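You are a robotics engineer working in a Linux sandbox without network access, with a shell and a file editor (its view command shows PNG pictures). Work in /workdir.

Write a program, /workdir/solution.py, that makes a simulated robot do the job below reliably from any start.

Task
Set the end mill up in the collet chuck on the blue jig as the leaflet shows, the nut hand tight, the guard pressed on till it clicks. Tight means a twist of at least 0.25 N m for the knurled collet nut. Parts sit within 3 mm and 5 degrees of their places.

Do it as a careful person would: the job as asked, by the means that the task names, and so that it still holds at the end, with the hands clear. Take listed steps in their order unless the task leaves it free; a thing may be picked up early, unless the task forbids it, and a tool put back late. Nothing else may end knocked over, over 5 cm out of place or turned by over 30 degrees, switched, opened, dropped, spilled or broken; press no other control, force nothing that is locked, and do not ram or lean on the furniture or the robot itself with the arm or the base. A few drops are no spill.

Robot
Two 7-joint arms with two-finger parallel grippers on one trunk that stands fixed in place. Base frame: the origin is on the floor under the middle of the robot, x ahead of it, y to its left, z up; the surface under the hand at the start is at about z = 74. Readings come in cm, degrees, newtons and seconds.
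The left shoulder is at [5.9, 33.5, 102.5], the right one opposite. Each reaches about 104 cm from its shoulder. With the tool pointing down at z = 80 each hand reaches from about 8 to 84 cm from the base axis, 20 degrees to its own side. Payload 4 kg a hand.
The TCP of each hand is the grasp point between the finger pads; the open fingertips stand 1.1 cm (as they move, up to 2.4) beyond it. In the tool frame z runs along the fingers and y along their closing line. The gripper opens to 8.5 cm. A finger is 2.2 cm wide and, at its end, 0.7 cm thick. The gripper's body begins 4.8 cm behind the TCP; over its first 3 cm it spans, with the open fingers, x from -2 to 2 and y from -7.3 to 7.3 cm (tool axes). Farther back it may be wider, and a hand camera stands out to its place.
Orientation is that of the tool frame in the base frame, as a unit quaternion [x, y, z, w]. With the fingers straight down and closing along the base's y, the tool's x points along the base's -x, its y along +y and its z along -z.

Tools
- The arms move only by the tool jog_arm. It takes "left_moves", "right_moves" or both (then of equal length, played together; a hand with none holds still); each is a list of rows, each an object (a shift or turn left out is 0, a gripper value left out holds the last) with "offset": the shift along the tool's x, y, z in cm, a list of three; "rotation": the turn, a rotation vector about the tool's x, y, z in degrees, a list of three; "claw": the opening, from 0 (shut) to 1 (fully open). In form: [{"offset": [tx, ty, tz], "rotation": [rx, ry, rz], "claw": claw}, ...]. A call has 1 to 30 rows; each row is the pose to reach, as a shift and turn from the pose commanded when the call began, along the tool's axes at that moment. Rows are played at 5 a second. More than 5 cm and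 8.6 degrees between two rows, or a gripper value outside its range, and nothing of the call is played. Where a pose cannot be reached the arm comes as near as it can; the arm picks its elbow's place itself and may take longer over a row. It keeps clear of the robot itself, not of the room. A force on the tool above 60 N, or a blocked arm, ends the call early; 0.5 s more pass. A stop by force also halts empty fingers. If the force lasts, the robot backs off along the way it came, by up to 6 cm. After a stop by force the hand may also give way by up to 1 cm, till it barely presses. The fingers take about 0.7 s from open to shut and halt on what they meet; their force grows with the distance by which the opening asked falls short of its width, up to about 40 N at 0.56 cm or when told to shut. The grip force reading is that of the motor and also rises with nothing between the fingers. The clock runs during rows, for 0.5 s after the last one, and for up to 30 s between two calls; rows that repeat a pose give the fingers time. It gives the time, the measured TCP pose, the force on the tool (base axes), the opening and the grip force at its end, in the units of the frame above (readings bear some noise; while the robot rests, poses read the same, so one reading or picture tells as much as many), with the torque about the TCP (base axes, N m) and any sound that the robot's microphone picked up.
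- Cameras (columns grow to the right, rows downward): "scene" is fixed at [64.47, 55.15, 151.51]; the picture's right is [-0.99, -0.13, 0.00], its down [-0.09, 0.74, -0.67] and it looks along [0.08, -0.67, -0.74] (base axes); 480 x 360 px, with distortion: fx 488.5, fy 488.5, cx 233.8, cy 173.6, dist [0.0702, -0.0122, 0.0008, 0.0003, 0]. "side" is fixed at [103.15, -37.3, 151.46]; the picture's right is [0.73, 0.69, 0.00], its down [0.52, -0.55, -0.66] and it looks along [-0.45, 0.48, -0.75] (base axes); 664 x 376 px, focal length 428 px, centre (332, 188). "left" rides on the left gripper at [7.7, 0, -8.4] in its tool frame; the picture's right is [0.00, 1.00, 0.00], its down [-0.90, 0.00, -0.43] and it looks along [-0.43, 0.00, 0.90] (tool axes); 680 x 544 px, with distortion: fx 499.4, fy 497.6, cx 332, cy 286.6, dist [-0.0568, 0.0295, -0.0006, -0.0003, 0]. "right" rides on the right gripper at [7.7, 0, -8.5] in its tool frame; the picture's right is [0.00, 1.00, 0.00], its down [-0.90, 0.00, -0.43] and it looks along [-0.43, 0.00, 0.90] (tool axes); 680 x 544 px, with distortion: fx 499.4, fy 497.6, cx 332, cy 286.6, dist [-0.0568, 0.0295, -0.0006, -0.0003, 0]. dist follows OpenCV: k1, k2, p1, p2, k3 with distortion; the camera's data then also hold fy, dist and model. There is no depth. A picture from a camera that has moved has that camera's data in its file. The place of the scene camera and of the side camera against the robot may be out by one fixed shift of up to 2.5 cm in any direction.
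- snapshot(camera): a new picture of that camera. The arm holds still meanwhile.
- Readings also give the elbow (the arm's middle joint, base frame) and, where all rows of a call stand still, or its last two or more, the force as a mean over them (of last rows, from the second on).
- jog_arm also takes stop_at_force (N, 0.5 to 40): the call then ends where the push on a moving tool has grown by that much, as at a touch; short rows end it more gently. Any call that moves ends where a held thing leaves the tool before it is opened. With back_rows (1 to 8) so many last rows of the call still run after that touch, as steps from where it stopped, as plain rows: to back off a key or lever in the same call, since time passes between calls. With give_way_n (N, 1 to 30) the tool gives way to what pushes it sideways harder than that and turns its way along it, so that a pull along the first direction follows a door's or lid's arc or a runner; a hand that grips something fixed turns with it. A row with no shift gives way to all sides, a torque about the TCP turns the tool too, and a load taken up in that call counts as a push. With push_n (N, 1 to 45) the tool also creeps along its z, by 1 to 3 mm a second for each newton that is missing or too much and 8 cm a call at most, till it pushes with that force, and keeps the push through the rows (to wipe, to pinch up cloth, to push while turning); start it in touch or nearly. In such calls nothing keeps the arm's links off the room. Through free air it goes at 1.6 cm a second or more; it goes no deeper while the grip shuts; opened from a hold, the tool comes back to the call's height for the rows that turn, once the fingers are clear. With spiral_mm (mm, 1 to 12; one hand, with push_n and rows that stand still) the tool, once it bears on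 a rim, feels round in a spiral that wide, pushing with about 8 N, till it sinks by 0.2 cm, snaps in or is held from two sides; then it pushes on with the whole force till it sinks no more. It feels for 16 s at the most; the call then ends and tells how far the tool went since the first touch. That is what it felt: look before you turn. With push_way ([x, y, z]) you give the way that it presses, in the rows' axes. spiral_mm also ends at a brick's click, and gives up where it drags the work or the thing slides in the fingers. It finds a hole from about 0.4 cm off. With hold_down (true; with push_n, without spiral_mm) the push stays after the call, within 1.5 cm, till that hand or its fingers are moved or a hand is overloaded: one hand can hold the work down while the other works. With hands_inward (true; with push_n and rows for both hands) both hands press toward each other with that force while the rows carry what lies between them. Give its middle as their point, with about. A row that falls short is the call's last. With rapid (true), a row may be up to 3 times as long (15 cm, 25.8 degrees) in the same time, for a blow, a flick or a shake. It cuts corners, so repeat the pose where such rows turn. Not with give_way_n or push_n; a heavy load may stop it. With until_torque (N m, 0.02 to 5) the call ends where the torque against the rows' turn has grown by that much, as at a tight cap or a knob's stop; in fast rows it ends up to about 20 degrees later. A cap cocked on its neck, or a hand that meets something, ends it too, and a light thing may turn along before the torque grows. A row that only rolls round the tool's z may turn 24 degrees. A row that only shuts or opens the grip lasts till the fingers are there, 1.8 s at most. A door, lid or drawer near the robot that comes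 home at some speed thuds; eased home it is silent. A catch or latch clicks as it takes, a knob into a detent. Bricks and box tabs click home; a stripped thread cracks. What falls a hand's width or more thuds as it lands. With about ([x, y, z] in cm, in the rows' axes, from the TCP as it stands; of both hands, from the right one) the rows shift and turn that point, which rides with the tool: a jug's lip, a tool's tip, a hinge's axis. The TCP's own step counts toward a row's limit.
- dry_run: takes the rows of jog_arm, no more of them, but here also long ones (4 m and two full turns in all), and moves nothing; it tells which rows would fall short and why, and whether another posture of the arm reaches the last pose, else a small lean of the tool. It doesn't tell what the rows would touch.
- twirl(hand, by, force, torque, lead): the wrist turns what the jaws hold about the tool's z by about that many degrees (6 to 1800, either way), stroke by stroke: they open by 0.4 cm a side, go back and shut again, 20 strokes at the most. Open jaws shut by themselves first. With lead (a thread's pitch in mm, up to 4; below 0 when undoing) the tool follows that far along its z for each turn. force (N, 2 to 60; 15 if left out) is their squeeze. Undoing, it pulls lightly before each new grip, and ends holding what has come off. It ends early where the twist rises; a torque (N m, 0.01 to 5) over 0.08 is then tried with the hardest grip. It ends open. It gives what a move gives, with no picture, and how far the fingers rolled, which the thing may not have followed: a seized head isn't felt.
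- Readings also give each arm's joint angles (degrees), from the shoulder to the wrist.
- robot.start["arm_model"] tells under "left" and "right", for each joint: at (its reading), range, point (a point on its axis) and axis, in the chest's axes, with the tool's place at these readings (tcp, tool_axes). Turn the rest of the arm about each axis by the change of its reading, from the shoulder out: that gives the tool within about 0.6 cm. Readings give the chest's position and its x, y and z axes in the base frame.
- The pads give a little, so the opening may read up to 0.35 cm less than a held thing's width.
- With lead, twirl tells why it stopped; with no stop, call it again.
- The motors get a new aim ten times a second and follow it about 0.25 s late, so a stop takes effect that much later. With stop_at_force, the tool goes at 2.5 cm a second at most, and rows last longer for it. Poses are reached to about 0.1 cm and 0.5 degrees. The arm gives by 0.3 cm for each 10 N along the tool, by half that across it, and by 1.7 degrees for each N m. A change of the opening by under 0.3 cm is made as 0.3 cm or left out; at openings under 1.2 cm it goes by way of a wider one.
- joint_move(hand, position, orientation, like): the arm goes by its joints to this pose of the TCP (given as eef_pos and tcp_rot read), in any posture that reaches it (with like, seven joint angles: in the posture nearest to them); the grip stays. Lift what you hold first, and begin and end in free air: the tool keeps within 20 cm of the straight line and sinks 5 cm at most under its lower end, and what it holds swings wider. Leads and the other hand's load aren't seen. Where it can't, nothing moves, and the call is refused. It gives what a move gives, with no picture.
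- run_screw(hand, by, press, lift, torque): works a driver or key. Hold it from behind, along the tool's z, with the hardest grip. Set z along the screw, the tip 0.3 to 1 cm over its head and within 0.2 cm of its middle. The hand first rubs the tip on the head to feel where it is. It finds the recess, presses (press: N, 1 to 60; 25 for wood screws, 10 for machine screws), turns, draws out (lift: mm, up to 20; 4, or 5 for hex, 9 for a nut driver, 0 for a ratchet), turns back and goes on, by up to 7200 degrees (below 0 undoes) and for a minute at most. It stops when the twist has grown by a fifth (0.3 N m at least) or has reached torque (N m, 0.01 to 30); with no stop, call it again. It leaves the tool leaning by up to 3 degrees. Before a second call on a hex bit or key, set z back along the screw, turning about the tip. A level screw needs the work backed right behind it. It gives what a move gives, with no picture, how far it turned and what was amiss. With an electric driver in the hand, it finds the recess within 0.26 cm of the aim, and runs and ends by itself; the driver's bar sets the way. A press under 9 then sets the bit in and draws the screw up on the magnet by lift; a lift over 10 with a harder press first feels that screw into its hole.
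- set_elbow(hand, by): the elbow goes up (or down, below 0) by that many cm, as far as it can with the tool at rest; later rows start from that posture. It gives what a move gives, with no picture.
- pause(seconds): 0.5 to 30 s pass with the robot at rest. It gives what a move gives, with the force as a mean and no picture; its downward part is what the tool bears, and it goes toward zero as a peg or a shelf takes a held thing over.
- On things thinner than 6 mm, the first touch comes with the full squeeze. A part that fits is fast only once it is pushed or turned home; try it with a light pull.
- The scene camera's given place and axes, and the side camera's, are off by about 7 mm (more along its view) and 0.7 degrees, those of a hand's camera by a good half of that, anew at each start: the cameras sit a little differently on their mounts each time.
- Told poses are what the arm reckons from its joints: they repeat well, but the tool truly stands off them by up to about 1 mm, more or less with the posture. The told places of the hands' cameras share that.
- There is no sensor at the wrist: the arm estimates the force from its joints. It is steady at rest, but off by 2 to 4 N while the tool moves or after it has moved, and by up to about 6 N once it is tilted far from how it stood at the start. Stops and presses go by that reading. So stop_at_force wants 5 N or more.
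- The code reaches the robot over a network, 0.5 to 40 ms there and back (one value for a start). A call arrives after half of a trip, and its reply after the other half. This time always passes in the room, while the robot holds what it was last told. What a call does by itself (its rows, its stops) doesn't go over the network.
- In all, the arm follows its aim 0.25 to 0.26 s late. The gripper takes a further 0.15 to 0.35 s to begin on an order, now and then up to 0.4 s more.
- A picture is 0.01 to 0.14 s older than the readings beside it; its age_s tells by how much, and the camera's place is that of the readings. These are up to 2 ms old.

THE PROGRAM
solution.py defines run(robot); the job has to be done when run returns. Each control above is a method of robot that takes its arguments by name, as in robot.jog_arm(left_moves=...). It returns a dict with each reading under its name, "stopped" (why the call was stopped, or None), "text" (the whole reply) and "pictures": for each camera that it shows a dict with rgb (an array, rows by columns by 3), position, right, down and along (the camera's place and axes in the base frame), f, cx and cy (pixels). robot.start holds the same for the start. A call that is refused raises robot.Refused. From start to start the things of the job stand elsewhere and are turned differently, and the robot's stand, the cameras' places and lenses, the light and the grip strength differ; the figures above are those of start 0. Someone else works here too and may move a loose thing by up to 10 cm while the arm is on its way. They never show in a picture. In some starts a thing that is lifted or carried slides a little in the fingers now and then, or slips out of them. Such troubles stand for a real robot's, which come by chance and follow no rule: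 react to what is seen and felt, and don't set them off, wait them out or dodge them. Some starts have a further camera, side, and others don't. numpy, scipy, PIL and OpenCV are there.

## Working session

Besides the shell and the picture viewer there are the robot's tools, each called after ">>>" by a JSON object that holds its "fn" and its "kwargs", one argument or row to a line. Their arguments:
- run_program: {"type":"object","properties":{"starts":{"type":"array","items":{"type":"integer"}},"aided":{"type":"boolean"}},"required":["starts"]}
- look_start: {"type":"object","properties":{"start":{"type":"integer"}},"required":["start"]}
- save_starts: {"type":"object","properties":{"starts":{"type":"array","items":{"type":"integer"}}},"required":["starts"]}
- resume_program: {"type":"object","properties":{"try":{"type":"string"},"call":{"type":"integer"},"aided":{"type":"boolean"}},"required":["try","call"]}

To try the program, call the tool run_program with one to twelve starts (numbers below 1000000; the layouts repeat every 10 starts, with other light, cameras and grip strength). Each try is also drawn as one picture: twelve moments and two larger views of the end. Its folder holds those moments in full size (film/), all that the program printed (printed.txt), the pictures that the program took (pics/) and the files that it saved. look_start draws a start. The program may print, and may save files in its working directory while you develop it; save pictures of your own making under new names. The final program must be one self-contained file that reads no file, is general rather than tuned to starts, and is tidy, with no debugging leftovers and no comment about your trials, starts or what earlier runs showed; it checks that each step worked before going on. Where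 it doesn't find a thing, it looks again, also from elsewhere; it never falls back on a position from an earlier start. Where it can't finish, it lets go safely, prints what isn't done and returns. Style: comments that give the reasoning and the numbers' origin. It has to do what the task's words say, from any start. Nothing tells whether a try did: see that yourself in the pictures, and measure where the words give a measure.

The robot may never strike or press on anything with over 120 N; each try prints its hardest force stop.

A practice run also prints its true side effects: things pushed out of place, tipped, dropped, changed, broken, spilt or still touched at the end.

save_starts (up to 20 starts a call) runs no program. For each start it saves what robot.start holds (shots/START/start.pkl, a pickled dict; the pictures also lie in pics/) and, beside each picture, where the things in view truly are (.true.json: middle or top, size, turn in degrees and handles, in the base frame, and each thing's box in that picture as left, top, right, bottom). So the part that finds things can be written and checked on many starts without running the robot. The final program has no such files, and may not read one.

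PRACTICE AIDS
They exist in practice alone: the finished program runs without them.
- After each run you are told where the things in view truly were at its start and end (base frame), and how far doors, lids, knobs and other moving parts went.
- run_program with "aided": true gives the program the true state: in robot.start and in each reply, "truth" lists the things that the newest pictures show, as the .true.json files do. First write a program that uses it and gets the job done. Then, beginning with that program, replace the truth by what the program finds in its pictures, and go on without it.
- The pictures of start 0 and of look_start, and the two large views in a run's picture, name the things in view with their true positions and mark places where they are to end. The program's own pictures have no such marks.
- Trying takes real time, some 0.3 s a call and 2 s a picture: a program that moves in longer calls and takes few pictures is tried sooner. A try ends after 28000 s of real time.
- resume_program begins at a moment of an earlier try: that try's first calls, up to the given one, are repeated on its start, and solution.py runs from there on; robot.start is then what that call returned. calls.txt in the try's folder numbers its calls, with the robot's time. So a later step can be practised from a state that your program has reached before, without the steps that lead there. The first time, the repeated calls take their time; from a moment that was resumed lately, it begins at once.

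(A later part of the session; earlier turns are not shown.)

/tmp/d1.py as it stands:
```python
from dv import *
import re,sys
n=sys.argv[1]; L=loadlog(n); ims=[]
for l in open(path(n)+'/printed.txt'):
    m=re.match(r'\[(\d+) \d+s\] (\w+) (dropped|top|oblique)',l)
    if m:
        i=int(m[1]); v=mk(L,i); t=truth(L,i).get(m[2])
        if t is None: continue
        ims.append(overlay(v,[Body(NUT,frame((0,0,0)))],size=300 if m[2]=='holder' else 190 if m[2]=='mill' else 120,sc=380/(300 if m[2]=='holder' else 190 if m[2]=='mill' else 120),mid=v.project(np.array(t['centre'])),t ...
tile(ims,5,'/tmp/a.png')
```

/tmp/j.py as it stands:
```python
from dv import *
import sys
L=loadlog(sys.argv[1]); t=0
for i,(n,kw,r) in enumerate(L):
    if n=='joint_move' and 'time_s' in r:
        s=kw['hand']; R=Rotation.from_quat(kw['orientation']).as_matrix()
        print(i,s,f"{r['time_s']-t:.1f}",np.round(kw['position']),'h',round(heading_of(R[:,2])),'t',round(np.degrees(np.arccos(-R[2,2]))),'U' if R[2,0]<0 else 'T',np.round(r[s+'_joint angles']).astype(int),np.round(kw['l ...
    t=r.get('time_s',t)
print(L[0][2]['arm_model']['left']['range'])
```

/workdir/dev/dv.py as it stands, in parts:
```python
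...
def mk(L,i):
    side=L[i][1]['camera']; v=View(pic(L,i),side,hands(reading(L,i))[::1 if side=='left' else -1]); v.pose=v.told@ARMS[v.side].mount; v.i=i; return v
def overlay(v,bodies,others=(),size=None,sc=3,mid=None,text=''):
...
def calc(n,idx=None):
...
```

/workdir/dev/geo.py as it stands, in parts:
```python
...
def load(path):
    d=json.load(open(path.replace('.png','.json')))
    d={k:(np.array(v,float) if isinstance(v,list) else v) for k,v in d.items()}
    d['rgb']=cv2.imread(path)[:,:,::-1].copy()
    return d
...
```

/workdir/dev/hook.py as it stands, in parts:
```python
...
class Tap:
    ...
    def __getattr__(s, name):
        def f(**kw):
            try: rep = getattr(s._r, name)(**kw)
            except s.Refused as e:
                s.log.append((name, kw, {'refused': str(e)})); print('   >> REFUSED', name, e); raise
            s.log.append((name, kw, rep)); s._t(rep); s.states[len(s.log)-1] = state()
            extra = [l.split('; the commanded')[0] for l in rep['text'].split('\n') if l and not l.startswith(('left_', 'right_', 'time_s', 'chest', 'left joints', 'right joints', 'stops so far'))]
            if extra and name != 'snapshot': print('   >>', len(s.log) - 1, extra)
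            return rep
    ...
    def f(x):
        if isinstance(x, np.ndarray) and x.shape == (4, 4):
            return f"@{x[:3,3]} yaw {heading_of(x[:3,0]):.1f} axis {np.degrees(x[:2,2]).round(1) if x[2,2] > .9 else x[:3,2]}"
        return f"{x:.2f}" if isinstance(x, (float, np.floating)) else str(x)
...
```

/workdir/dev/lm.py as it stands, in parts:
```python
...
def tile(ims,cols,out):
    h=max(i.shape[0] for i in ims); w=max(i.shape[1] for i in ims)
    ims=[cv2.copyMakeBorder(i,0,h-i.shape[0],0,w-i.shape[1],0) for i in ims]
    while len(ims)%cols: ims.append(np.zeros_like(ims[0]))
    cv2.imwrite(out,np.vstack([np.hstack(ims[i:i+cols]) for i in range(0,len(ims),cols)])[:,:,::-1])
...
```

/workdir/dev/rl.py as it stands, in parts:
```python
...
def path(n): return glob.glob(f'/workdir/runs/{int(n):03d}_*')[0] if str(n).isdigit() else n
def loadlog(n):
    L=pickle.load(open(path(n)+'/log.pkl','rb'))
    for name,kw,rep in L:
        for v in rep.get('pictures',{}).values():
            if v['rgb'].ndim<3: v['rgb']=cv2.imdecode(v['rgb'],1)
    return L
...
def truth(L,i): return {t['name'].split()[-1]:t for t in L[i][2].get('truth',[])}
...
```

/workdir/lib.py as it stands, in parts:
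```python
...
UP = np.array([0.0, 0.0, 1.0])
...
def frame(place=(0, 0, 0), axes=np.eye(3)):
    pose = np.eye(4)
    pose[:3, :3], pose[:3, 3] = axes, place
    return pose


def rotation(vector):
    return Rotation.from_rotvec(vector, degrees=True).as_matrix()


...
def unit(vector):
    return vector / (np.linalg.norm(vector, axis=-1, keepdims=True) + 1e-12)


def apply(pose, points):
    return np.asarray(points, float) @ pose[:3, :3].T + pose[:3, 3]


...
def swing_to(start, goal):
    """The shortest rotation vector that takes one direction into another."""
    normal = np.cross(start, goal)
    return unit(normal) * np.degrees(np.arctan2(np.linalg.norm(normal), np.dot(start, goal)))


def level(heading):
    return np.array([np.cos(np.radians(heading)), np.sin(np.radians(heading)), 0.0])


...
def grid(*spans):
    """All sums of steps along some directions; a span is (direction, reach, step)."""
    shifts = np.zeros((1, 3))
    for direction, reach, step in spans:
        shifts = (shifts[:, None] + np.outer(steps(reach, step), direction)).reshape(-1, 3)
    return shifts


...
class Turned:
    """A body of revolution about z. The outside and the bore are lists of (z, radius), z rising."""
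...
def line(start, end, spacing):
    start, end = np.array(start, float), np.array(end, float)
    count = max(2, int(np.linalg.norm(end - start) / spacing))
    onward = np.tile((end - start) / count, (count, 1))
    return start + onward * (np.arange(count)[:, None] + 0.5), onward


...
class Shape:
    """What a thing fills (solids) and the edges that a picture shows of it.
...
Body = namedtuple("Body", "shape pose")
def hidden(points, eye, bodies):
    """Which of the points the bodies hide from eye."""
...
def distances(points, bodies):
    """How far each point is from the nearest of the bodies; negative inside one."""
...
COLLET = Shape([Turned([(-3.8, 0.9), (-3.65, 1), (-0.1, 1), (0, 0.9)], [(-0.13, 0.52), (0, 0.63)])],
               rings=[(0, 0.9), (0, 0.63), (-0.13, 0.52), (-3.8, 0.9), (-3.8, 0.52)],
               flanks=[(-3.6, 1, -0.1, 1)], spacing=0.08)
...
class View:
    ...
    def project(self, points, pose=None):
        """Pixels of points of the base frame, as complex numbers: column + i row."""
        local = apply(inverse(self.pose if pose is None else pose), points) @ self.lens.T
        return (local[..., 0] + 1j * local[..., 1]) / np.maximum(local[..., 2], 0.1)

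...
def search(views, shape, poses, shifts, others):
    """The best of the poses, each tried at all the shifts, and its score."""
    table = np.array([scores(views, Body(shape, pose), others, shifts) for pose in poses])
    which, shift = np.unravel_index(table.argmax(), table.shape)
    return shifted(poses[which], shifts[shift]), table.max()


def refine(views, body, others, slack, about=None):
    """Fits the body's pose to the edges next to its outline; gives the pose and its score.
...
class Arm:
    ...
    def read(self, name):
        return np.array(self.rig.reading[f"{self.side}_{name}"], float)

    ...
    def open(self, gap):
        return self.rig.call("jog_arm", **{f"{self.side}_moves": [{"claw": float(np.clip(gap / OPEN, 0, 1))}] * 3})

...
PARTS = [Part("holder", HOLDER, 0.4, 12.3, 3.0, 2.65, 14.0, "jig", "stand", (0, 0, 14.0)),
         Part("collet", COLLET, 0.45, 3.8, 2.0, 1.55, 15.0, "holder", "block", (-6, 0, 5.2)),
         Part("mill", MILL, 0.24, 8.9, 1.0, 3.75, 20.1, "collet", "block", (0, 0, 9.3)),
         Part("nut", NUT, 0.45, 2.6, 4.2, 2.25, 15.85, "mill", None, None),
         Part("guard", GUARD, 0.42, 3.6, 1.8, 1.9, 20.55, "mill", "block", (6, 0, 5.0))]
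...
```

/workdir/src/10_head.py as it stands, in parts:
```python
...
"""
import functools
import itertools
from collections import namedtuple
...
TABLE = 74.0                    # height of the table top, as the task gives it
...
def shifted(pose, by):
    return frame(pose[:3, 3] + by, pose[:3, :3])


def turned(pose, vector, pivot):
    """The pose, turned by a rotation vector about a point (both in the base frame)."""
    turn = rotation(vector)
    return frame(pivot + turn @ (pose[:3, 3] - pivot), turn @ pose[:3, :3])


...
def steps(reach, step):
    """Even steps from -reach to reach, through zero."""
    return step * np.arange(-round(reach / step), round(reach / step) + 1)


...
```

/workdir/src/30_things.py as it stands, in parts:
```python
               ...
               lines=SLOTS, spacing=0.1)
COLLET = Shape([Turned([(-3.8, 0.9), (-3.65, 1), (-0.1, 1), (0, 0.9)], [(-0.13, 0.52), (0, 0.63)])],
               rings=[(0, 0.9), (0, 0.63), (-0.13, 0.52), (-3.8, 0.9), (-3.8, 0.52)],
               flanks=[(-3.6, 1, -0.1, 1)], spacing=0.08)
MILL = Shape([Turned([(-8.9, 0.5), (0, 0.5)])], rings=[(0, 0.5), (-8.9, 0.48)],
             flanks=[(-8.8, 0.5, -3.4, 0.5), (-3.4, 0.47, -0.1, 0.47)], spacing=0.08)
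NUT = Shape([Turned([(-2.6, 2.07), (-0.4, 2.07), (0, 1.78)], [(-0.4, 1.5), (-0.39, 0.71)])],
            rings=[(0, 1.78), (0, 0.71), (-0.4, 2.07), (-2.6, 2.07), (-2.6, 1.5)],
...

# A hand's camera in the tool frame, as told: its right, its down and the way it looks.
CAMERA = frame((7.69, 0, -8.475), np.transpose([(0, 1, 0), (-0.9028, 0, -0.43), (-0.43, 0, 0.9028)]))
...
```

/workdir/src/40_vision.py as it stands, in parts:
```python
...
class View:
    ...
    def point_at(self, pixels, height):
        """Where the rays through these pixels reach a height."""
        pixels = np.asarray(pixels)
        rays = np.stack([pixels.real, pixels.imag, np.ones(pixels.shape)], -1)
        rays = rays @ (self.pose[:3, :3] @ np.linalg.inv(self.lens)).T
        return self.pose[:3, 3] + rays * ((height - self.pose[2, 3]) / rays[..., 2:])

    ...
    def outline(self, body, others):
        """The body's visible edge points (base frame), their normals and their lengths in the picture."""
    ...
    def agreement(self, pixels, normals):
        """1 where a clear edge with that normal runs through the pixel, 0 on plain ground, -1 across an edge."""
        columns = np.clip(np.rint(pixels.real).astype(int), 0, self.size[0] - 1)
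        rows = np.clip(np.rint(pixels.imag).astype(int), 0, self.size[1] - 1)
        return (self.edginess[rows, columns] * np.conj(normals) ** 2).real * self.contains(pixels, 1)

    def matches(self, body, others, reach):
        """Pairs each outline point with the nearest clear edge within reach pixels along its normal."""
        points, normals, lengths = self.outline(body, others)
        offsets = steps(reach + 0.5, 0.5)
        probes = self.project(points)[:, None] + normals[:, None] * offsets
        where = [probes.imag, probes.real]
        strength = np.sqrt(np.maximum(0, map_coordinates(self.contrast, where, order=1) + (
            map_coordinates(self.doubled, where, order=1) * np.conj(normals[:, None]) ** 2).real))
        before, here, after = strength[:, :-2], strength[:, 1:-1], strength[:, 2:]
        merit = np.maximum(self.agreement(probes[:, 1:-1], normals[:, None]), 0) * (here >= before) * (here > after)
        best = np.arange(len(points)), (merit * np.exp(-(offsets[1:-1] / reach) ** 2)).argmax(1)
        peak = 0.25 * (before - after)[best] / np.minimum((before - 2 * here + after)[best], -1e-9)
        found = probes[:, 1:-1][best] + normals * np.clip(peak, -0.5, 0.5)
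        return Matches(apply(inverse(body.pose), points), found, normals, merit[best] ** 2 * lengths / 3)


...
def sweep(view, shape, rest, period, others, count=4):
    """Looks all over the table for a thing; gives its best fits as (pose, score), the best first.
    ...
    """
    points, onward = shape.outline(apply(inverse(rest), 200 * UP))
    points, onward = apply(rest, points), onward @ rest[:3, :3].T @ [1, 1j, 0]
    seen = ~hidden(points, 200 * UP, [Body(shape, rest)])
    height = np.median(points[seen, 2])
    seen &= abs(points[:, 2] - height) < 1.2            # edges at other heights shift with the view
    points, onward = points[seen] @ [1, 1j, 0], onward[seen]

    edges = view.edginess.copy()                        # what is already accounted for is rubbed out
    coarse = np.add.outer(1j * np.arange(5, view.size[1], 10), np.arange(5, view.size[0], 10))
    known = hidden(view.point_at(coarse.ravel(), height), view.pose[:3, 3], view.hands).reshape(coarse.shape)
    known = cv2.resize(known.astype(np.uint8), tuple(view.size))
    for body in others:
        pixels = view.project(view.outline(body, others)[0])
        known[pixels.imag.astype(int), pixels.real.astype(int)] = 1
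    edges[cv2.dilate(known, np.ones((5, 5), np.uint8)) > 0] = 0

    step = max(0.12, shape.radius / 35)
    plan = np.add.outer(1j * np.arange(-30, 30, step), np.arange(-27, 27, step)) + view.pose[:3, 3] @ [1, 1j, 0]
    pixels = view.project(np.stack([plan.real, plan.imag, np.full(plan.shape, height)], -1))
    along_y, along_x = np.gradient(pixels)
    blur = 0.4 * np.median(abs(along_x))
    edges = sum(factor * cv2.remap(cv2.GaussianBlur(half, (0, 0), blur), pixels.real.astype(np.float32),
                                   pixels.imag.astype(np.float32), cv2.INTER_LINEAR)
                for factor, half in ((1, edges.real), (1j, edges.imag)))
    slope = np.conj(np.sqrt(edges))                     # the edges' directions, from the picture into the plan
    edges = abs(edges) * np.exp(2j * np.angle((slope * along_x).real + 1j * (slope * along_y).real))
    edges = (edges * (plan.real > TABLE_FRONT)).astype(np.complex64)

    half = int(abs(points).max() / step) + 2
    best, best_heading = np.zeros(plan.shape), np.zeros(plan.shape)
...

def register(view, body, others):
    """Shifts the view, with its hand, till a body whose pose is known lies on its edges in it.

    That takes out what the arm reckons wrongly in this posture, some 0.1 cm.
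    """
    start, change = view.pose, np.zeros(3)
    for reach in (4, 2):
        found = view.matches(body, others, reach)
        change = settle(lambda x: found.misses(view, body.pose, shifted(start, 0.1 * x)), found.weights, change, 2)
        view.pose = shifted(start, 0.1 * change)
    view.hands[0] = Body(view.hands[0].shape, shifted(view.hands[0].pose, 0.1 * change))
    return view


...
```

```bash
cd /workdir && grep -A3 -E "^part" runs/021*/printed.txt | head -8; sed -i "s/190 if m\[2\]=='mill' else 120/190 if m[2]=='mill' else 90/g" /tmp/d1.py; ./py /tmp/d1.py 21
```

```text
part [[ 0.    0.91  0.42]
 [64.   -1.81 76.72]] inf
other way [[ 0.   -0.91  0.42]
 [64.   -0.19 76.72]] 0.01490091250725747
--
part [[ 0.    0.97  0.26]
 [59.    0.46 76.09]] inf
other way [[ 0.   -0.97  0.26]
```

View /tmp/a.png

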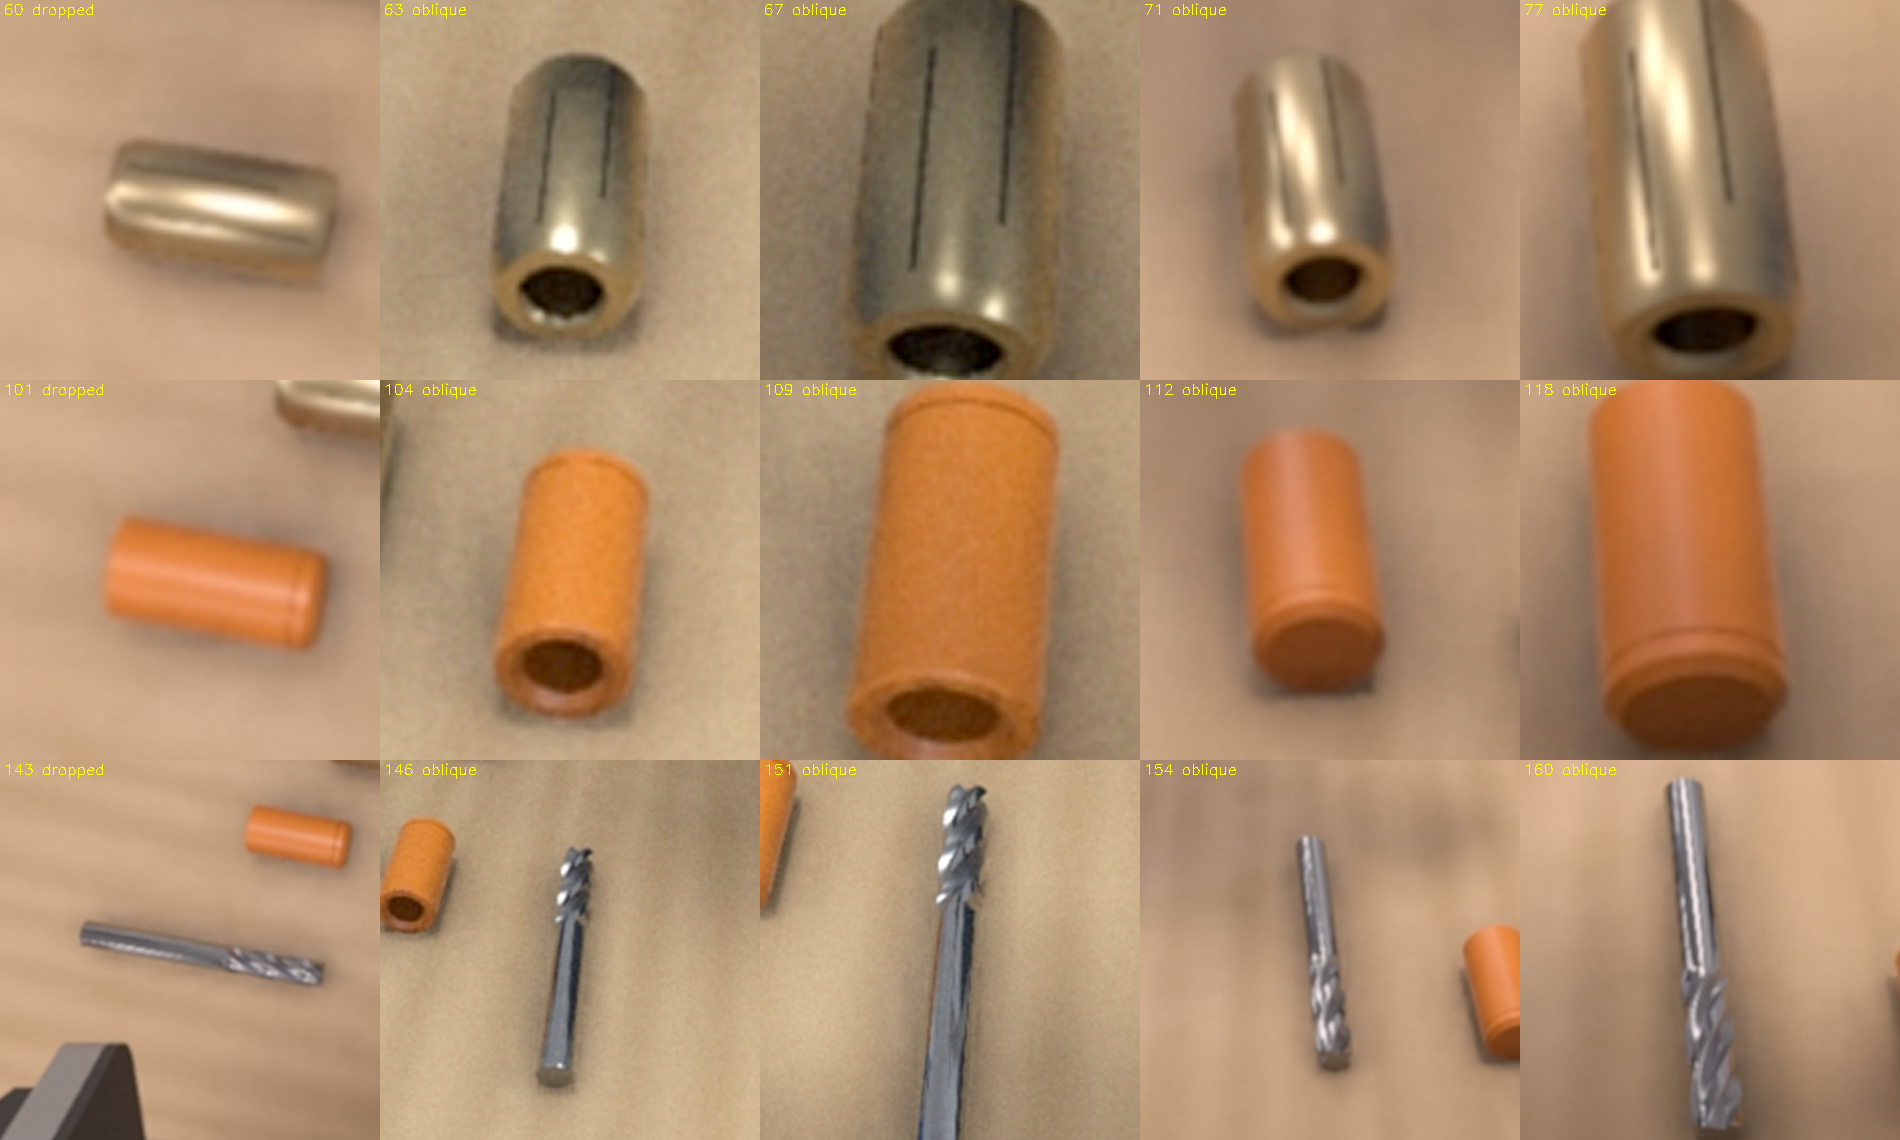

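```bash
cd /workdir && cat > /tmp/d3.py <<'E'
from dv import *
ims=[]
for n,idx,c,h in ((21,(60,63,67,71,77),(64,1.2,75),-90),(19,(90,92,96,100,104),(60,-19.9,75),-111)):
    L=loadlog(n); L,jig=calc(n,[i for i in range(7,37) if L[i][0]=='snapshot'])
    V=[mk(L,i) for i in idx]
    ax=rotation(swing_to(UP,level(h))); pose=frame(np.array(c)+1.9*level(h),ax)
    pose,_=search(V,COLLET,[pose],grid((level(0),.4,.05),(level(90),.4,.05),(UP,.2,.1)),[])
    pose,s=refine(V,Body(COLLET,pose),[],[.2,.2,.2,3,3,3],frame(c)); print(pose,s)
    for v in V:
        p,s=refine([v],Body(COLLET,pose),[],[.1,.1,.02,.1,.1,.5],frame(c))
        mid=apply(p,(0,0,-1.9)); z=p[:3,2]; w=unit(np.cross(z,v.pose[:3,3]-mid))
        a,b=np.meshgrid(np.arange(-2.9,2.9,.0125),np.arange(-1.4,1.4,.0125))
        px=v.project(mid+a[...,None]*z+b[...,None]*w)
        im=cv2.remap(v.rgb,px.real.astype('f4'),px.imag.astype('f4'),cv2.INTER_CUBIC).clip(0,255).astype('u1')
        for e in (-1.9,1.9): cv2.line(im,(int((e+2.9)*80),0),(int((e+2.9)*80),20),(255,0,0))
        cv2.putText(im,f'{n} {v.i} {s:.2f}',(3,214),0,.5,(255,255,0)); ims.append(im)
tile(ims,4,'/tmp/a.png')
E
./py /tmp/d3.py
```

```text
jig [73.    1.9  73.94] -0.12365894307165447 [0.8  0.78 0.84 0.79 0.86 0.82 0.87 0.85] [0.93 0.9  0.88 0.83 0.91 0.91 0.9  0.9 ]
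left [ 0.14 -0.07  0.48] [-0.38 -0.29 -0.01]
right [-0.29  0.07 -0.42] [ 0.67 -0.1  -0.36]
[[ 1.   -0.    0.02 64.11]
 [ 0.02 -0.   -1.   -0.79]
 [ 0.    1.   -0.   74.94]
 [ 0.    0.    0.    1.  ]] 0.5646145182567278
jig [72.98  1.89 73.93] -0.11704287922921239 [0.8  0.77 0.84 0.8  0.86 0.82 0.88 0.84] [0.93 0.91 0.88 0.83 0.91 0.84 0.9  0.88]
left [ 0.14 -0.06  0.48] [-0.33 -0.27 -0.02]
right [-0.29  0.06 -0.42] [ 0.61 -0.08 -0.37]
[[  0.87  -0.33  -0.36  59.36]
 [ -0.33   0.13  -0.93 -21.85]
 [  0.36   0.93   0.01  75.01]
 [  0.     0.     0.     1.  ]] 0.6555336833995049
```

View /tmp/a.png

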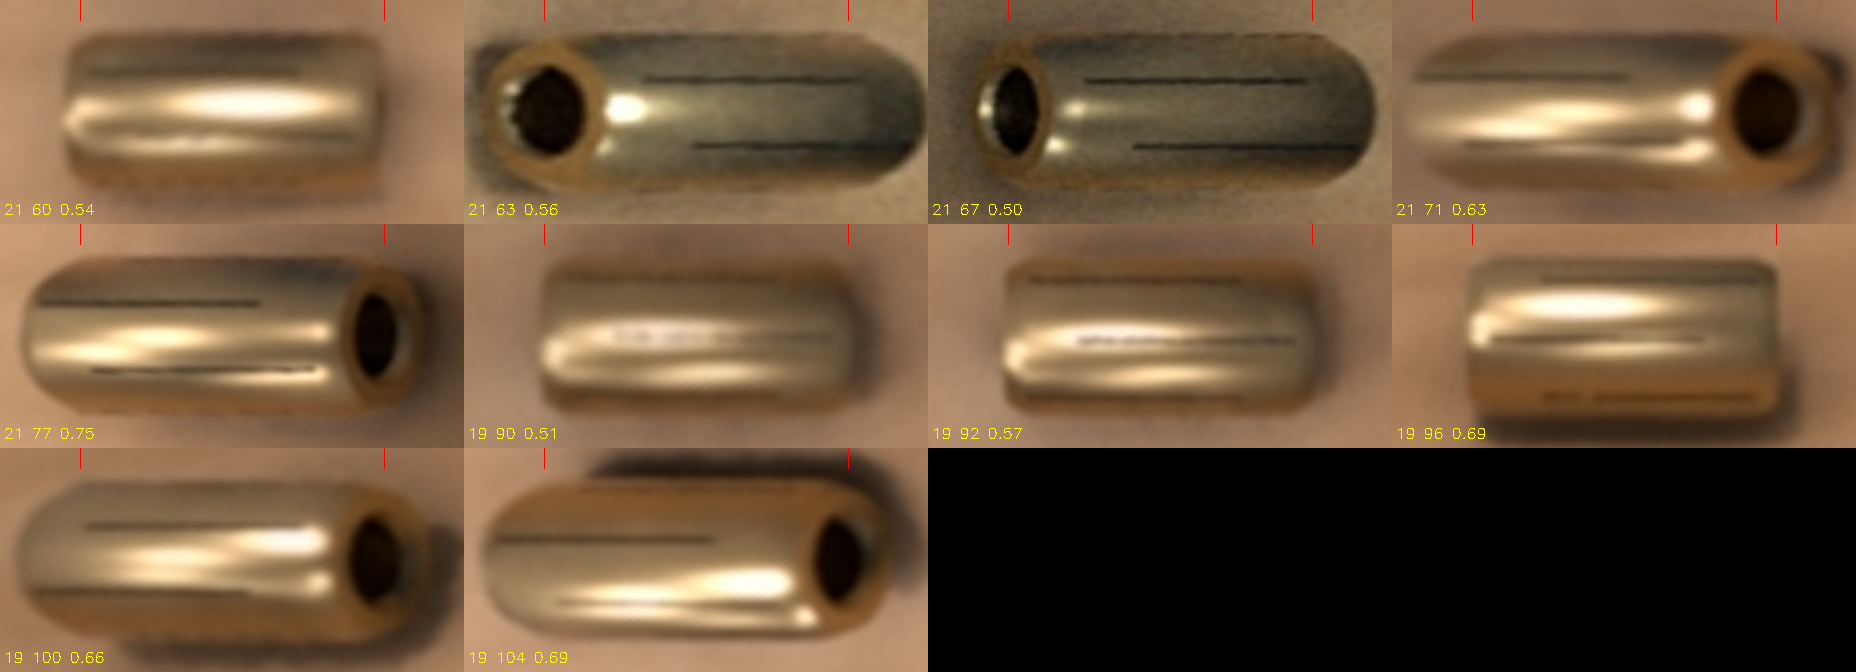

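```bash
cd /workdir
python3 - <<'E'
p='/workdir/src/30_things.py'; s=open(p).read()
old=s[s.index("COLLET = Shape("):s.index("MILL = Shape(")]
s=s.replace(old,'''COLLET = Shape([Turned([(-3.8, 0.9), (-3.6, 1), (-0.2, 1), (0, 0.9)],                            # both ends are alike
                       [(-3.8, 0.63), (-3.67, 0.52), (-0.13, 0.52), (0, 0.63)])],
               rings=[(0, 0.9), (0, 0.63), (-0.13, 0.52), (-3.67, 0.52), (-3.8, 0.63), (-3.8, 0.9)],
               flanks=[(-3.6, 1, -0.2, 1)], spacing=0.08)
''')
old=s[s.index("NUT = Shape("):s.index("# A hand's camera")]
s=s.replace(old,'''NUT = Shape([Turned([(-2.6, 2.07), (-0.4, 2.07), (0, 1.78)], [(-0.4, 1.58), (-0.39, 0.71)])],
            rings=[(0, 1.78), (0, 0.71), (-0.4, 2.07), (-2.6, 2.07), (-2.6, 1.6)],
            flanks=[(-2.5, 2.09, -0.5, 2.09)], spacing=0.12)
GUARD = Shape([Turned([(-3.6, 0.9), (-0.2, 0.9), (0, 0.76)], [(-3.6, 0.72), (-3.4, 0.52), (-0.41, 0.52), (-0.4, -9)])],
              rings=[(0, 0.76), (-0.2, 0.9), (-3.6, 0.9), (-3.4, 0.52)], flanks=[(-3.5, 0.9, -0.2, 0.9)], spacing=0.08)

''')
open(p,'w').write(s)

p='/workdir/src/10_head.py'; s=open(p).read()
s=s.replace("import functools\n","import copy\nimport functools\n")
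open(p,'w').write(s)

p='/workdir/src/40_vision.py'; s=open(p).read()
old=s[s.index("    edges = view.edginess.copy()  "):s.index("    step = max(0.12, shape.radius / 35)")]
s=s.replace(old,"")
s=s.replace("    edges = sum(factor * cv2.remap(","    edges = view.without(others).edginess\n    edges = sum(factor * cv2.remap(")
s=s.replace('''    def matches(self, body, others, reach):''','''    def without(self, bodies):
        """A copy in which the hands and the outlines of these bodies are rubbed out."""
        coarse = np.add.outer(1j * np.arange(5, self.size[1], 10), np.arange(5, self.size[0], 10))
        known = hidden(self.point_at(coarse.ravel(), TABLE), self.pose[:3, 3], self.hands).reshape(coarse.shape)
        known = cv2.resize(known.astype(np.uint8), tuple(self.size))
        for body in bodies:
            pixels = self.project(self.outline(body, bodies)[0])
            known[pixels.imag.astype(int), pixels.real.astype(int)] = 1
        view = copy.copy(self)
        view.edginess = self.edginess * (cv2.dilate(known, np.ones((5, 5), np.uint8)) == 0)
        return view

    def matches(self, body, others, reach):''')
s=s.replace('''def register(view''','''def resting(shape, tilt):
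    """The pose of a shape on the table, its middle over the origin and its axis tilted from upright toward x."""
    axes = rotation([0, tilt, 0])
    return frame(np.r_[-(axes @ shape.middle)[:2], TABLE - (shape.skin @ axes[2]).min()], axes)


def flipped(shape, pose):
    """The pose with the ends changed round."""
    return turned(pose, 180 * pose[:3, 1], apply(pose, shape.middle))


def find_standing(views, shape, place, others):
    """The best places within 10 cm for a part that stands on either end, on the table, a plate or the block."""
    feet = grid((level(0), 10, 0.15), (level(90), 10, 0.15)) + np.r_[place, TABLE]
    for height in (0.8, 1.08, 2.6):
        feet[distances(feet * (1, 1, 0) + (TABLE + height - 0.1) * UP, others) < 0, 2] = TABLE + height
    feet = feet[distances(feet + UP, others) > 0.4] - np.r_[place, TABLE]
    views = [view.without(others) for view in views]
    return [search(views, shape, [shifted(resting(shape, tilt), np.r_[place, 0])], feet, [])[0] for tilt in (0, 180)]


def pin_down(views, shape, pose, others):
    """Fits a loose part that shows at this pose in the first view, but may be propped up or lie higher."""
    middle = apply(pose, shape.middle)
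    ray, side = unit(views[0].pose[:3, 3] - middle), unit(np.cross(UP, pose[:3, 2] + 1e-3))
    poses = [turned(pose, tilt * side, middle) for tilt in steps(24, 4)]
    shifts = grid((ray, 1.8, 0.15), (np.cross(side, UP), 0.45, 0.15), (side, 0.2, 0.1)) + 1.5 * ray
    pose, _ = search(views, shape, poses, shifts, others)
    return refine(views, Body(shape, pose), others, [0.2, 0.2, 0.2, 3, 3, 3], frame(apply(pose, shape.middle)))


def flutes(views, pose):
    """How much the edges on the upper third of a mill at this pose slant across it, as its flutes do."""
    total = 0
    for view in views:
        pixels = view.project(apply(pose, np.outer(np.linspace(-3, -0.3, 40), UP)))
        along = pixels[-1] - pixels[0]
        total += view.agreement(pixels, along / abs(along) * np.exp(-0.25j * np.pi)).mean() * abs(along)
    return total


def register(view''')
open(p,'w').write(s)
E
./build.sh dev; cat > /tmp/l1.py <<'E'
from dv import *
ims=[]
cases=[(19,0,(54,64,68)),(19,1,(90,100,104)),(19,2,(123,133,137)),(19,3,(163,173,178)),(21,1,(60,71,77)),(21,4,(101,112,118)),(21,4,(101,104,109)),(21,2,(143,154,160))]
for n,k,idx in cases:
    L,jig=calc(n); part=PARTS[k]; V=[mk(L,i) for i in idx]; t=time.time()
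    st=pickle.load(open(path(n)+'/states.pkl','rb'))[idx[0]][1] if n>19 else dict(jig=jig,stand=frame((74.9,21.15,74),rotation([0,0,29.1])),block=frame((69.25,-17.6,73.95),rotation([0,0,-82.8])))
    O=[Body(getattr(lib,kk.upper()),p) for kk,p in st.items() if kk!=part.name]
    c=np.array(truth(L,idx[0])[part.name]['centre']); print(n,part.name,c,truth(L,idx[0])[part.name]['tilt'])
    C=find_standing(V[:2],part.shape,c[:2]+(3,-2),O); print('  t',round(time.time()-t,1))
    C+=[p for p,s in sweep(V[0],part.shape,resting(part.shape,76 if k==0 else 90),360 if k==0 else 180,O,3)]; print('  t',round(time.time()-t,1))
    F=[pin_down(V[:2],part.shape,p,O) for p in C]; print('  t',round(time.time()-t,1))
    for p,s in F: print('   ',apply(p,part.shape.middle),p[:3,2],round(s,2))
    p,s=max(F,key=lambda f:f[1])
    G=[refine(V,Body(part.shape,q),O,[.2,.2,.2,3,3,3],frame(apply(q,part.shape.middle))) for q in (p,flipped(part.shape,p))]
    for p,s in G: print('   =>',apply(p,part.shape.middle),p[:3,2],round(s,2),round(flutes(V,p),1) if k==2 else '')
    p,s=max(G,key=lambda f:f[1])
    ims+=[overlay(v,[Body(part.shape,p)],O)[::1,::1] for v in V]
tile([cv2.resize(i,(320,320)) for i in ims],6,'/tmp/a.png')
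E
./py /tmp/l1.py
```

```text
1306 solution.py
19 holder [61.8 12.1 76. ] 76
  t 2.9
  t 4.3
  t 7.0
    [70.85 19.65 83.66] [-0.04 -0.05  1.  ] 0.26
    [61.71  8.56 80.21] [ 0.05  0.07 -1.  ] 0.14
    [61.74 12.09 75.94] [-0.02 -0.97  0.24] 0.43
   => [61.72 12.1  75.96] [-0.02 -0.97  0.24] 0.42 
   => [61.86 11.86 75.72] [ 0.03  0.96 -0.28] 0.02 
19 collet [ 60.  -19.9  75. ] 90
  t 1.6
  t 2.5
  t 3.8
    [ 69.86 -23.56  78.11] [-0.06  0.04  1.  ] 0.36
    [ 69.96 -23.51  78.09] [ 0.1  -0.01 -0.99] 0.35
    [59.77 -6.47 75.35] [0.79 0.59 0.16] 0.28
   => [ 69.94 -23.52  78.23] [-0.14  0.06  0.99] 0.28 
   => [ 69.94 -23.52  78.24] [ 0.14 -0.06 -0.99] 0.28 
19 mill [ 59.1 -26.8  78.4] 0
  t 1.5
  t 2.9
  t 3.7
    [ 58.68 -27.32  78.8 ] [-0.04 -0.03  1.  ] 0.53
    [ 58.57 -27.4   78.89] [ 0.06  0.04 -1.  ] 0.56
   => [ 58.46 -27.49  79.06] [ 0.06  0.04 -1.  ] 0.39 11.2
   => [ 58.47 -27.5   79.04] [-0.05 -0.04  1.  ] 0.39 32.3
19 nut [56.8 -4.1 75.3] 180
  t 1.8
  t 2.9
  t 5.0
    [56.97 -4.21 75.45] [0.   0.01 1.  ] 0.72
    [56.91 -4.24 75.13] [-0.01 -0.01 -1.  ] 0.84
    [ 59.86 -19.65  75.98] [-0.87  0.31 -0.39] 0.42
    [62.28  8.58 76.02] [-0.98  0.12 -0.14] 0.34
   => [56.83 -4.27 75.26] [ 0.   -0.02 -1.  ] 0.85 
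   => [56.83 -4.28 75.09] [0.13 0.08 0.99] 0.67 
21 collet [64.   1.2 75. ] 90
  t 1.6
  t 2.5
  t 4.6
    [59.64 -7.7  75.85] [0.08 0.1  0.99] 0.28
    [59.64 -7.7  75.86] [-0.08 -0.1  -0.99] 0.29
    [59.67 -6.94 74.98] [-0.75  0.65 -0.11] 0.29
    [66.29  2.28 75.13] [0.99 0.08 0.15] 0.41
    [66.03  0.08 76.85] [-0.99  0.07 -0.14] 0.34
   => [66.31  2.37 74.92] [0.99 0.03 0.1 ] 0.43 
   => [66.31  2.37 74.92] [-0.99 -0.03 -0.1 ] 0.43 
21 guard [60.1  3.5 74.9] 90
  t 1.4
  t 2.2
  t 3.8
    [60.11  2.3  75.8 ] [-0.07 -0.11  0.99] 0.46
    [60.15  2.19 75.76] [ 0.04  0.09 -1.  ] 0.43
    [60.2   3.67 74.56] [-0.    1.    0.09] 0.7
    [59.63 -6.77 76.54] [-0.79  0.54 -0.29] 0.35
   => [60.19  3.69 74.52] [0.   0.99 0.11] 0.72 
   => [60.18  3.51 74.61] [-0.01 -1.   -0.01] 0.8 
21 guard [60.1  3.5 74.9] 90
  t 1.4
  t 2.2
  t 3.8
    [60.07  2.38 75.31] [-0.02 -0.04  1.  ] 0.28
    [60.03  4.54 75.46] [ 0.06  0.07 -1.  ] 0.33
    [60.05  3.51 74.75] [0.   1.   0.01] 0.7
    [59.42 -6.63 76.41] [-0.83  0.54  0.14] 0.3
   => [60.07  3.46 74.74] [0.   1.   0.02] 0.7 
   => [60.06  3.36 74.76] [-0.   -1.    0.04] 0.79 
21 mill [55.2  6.2 74.5] 90
  t 1.7
  t 3.2
  t 4.4
    [54.89  2.45 78.32] [-0.1  -0.11  0.99] 0.31
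    [54.9   2.48 78.16] [ 0.1   0.11 -0.99] 0.32
    [55.32  6.21 74.13] [0.01 1.   0.05] 0.73
   => [55.33  6.3  74.15] [-0.    1.    0.03] 0.7 -3.3
   => [55.33  6.31 74.14] [ 0.   -1.   -0.04] 0.69 24.4
```

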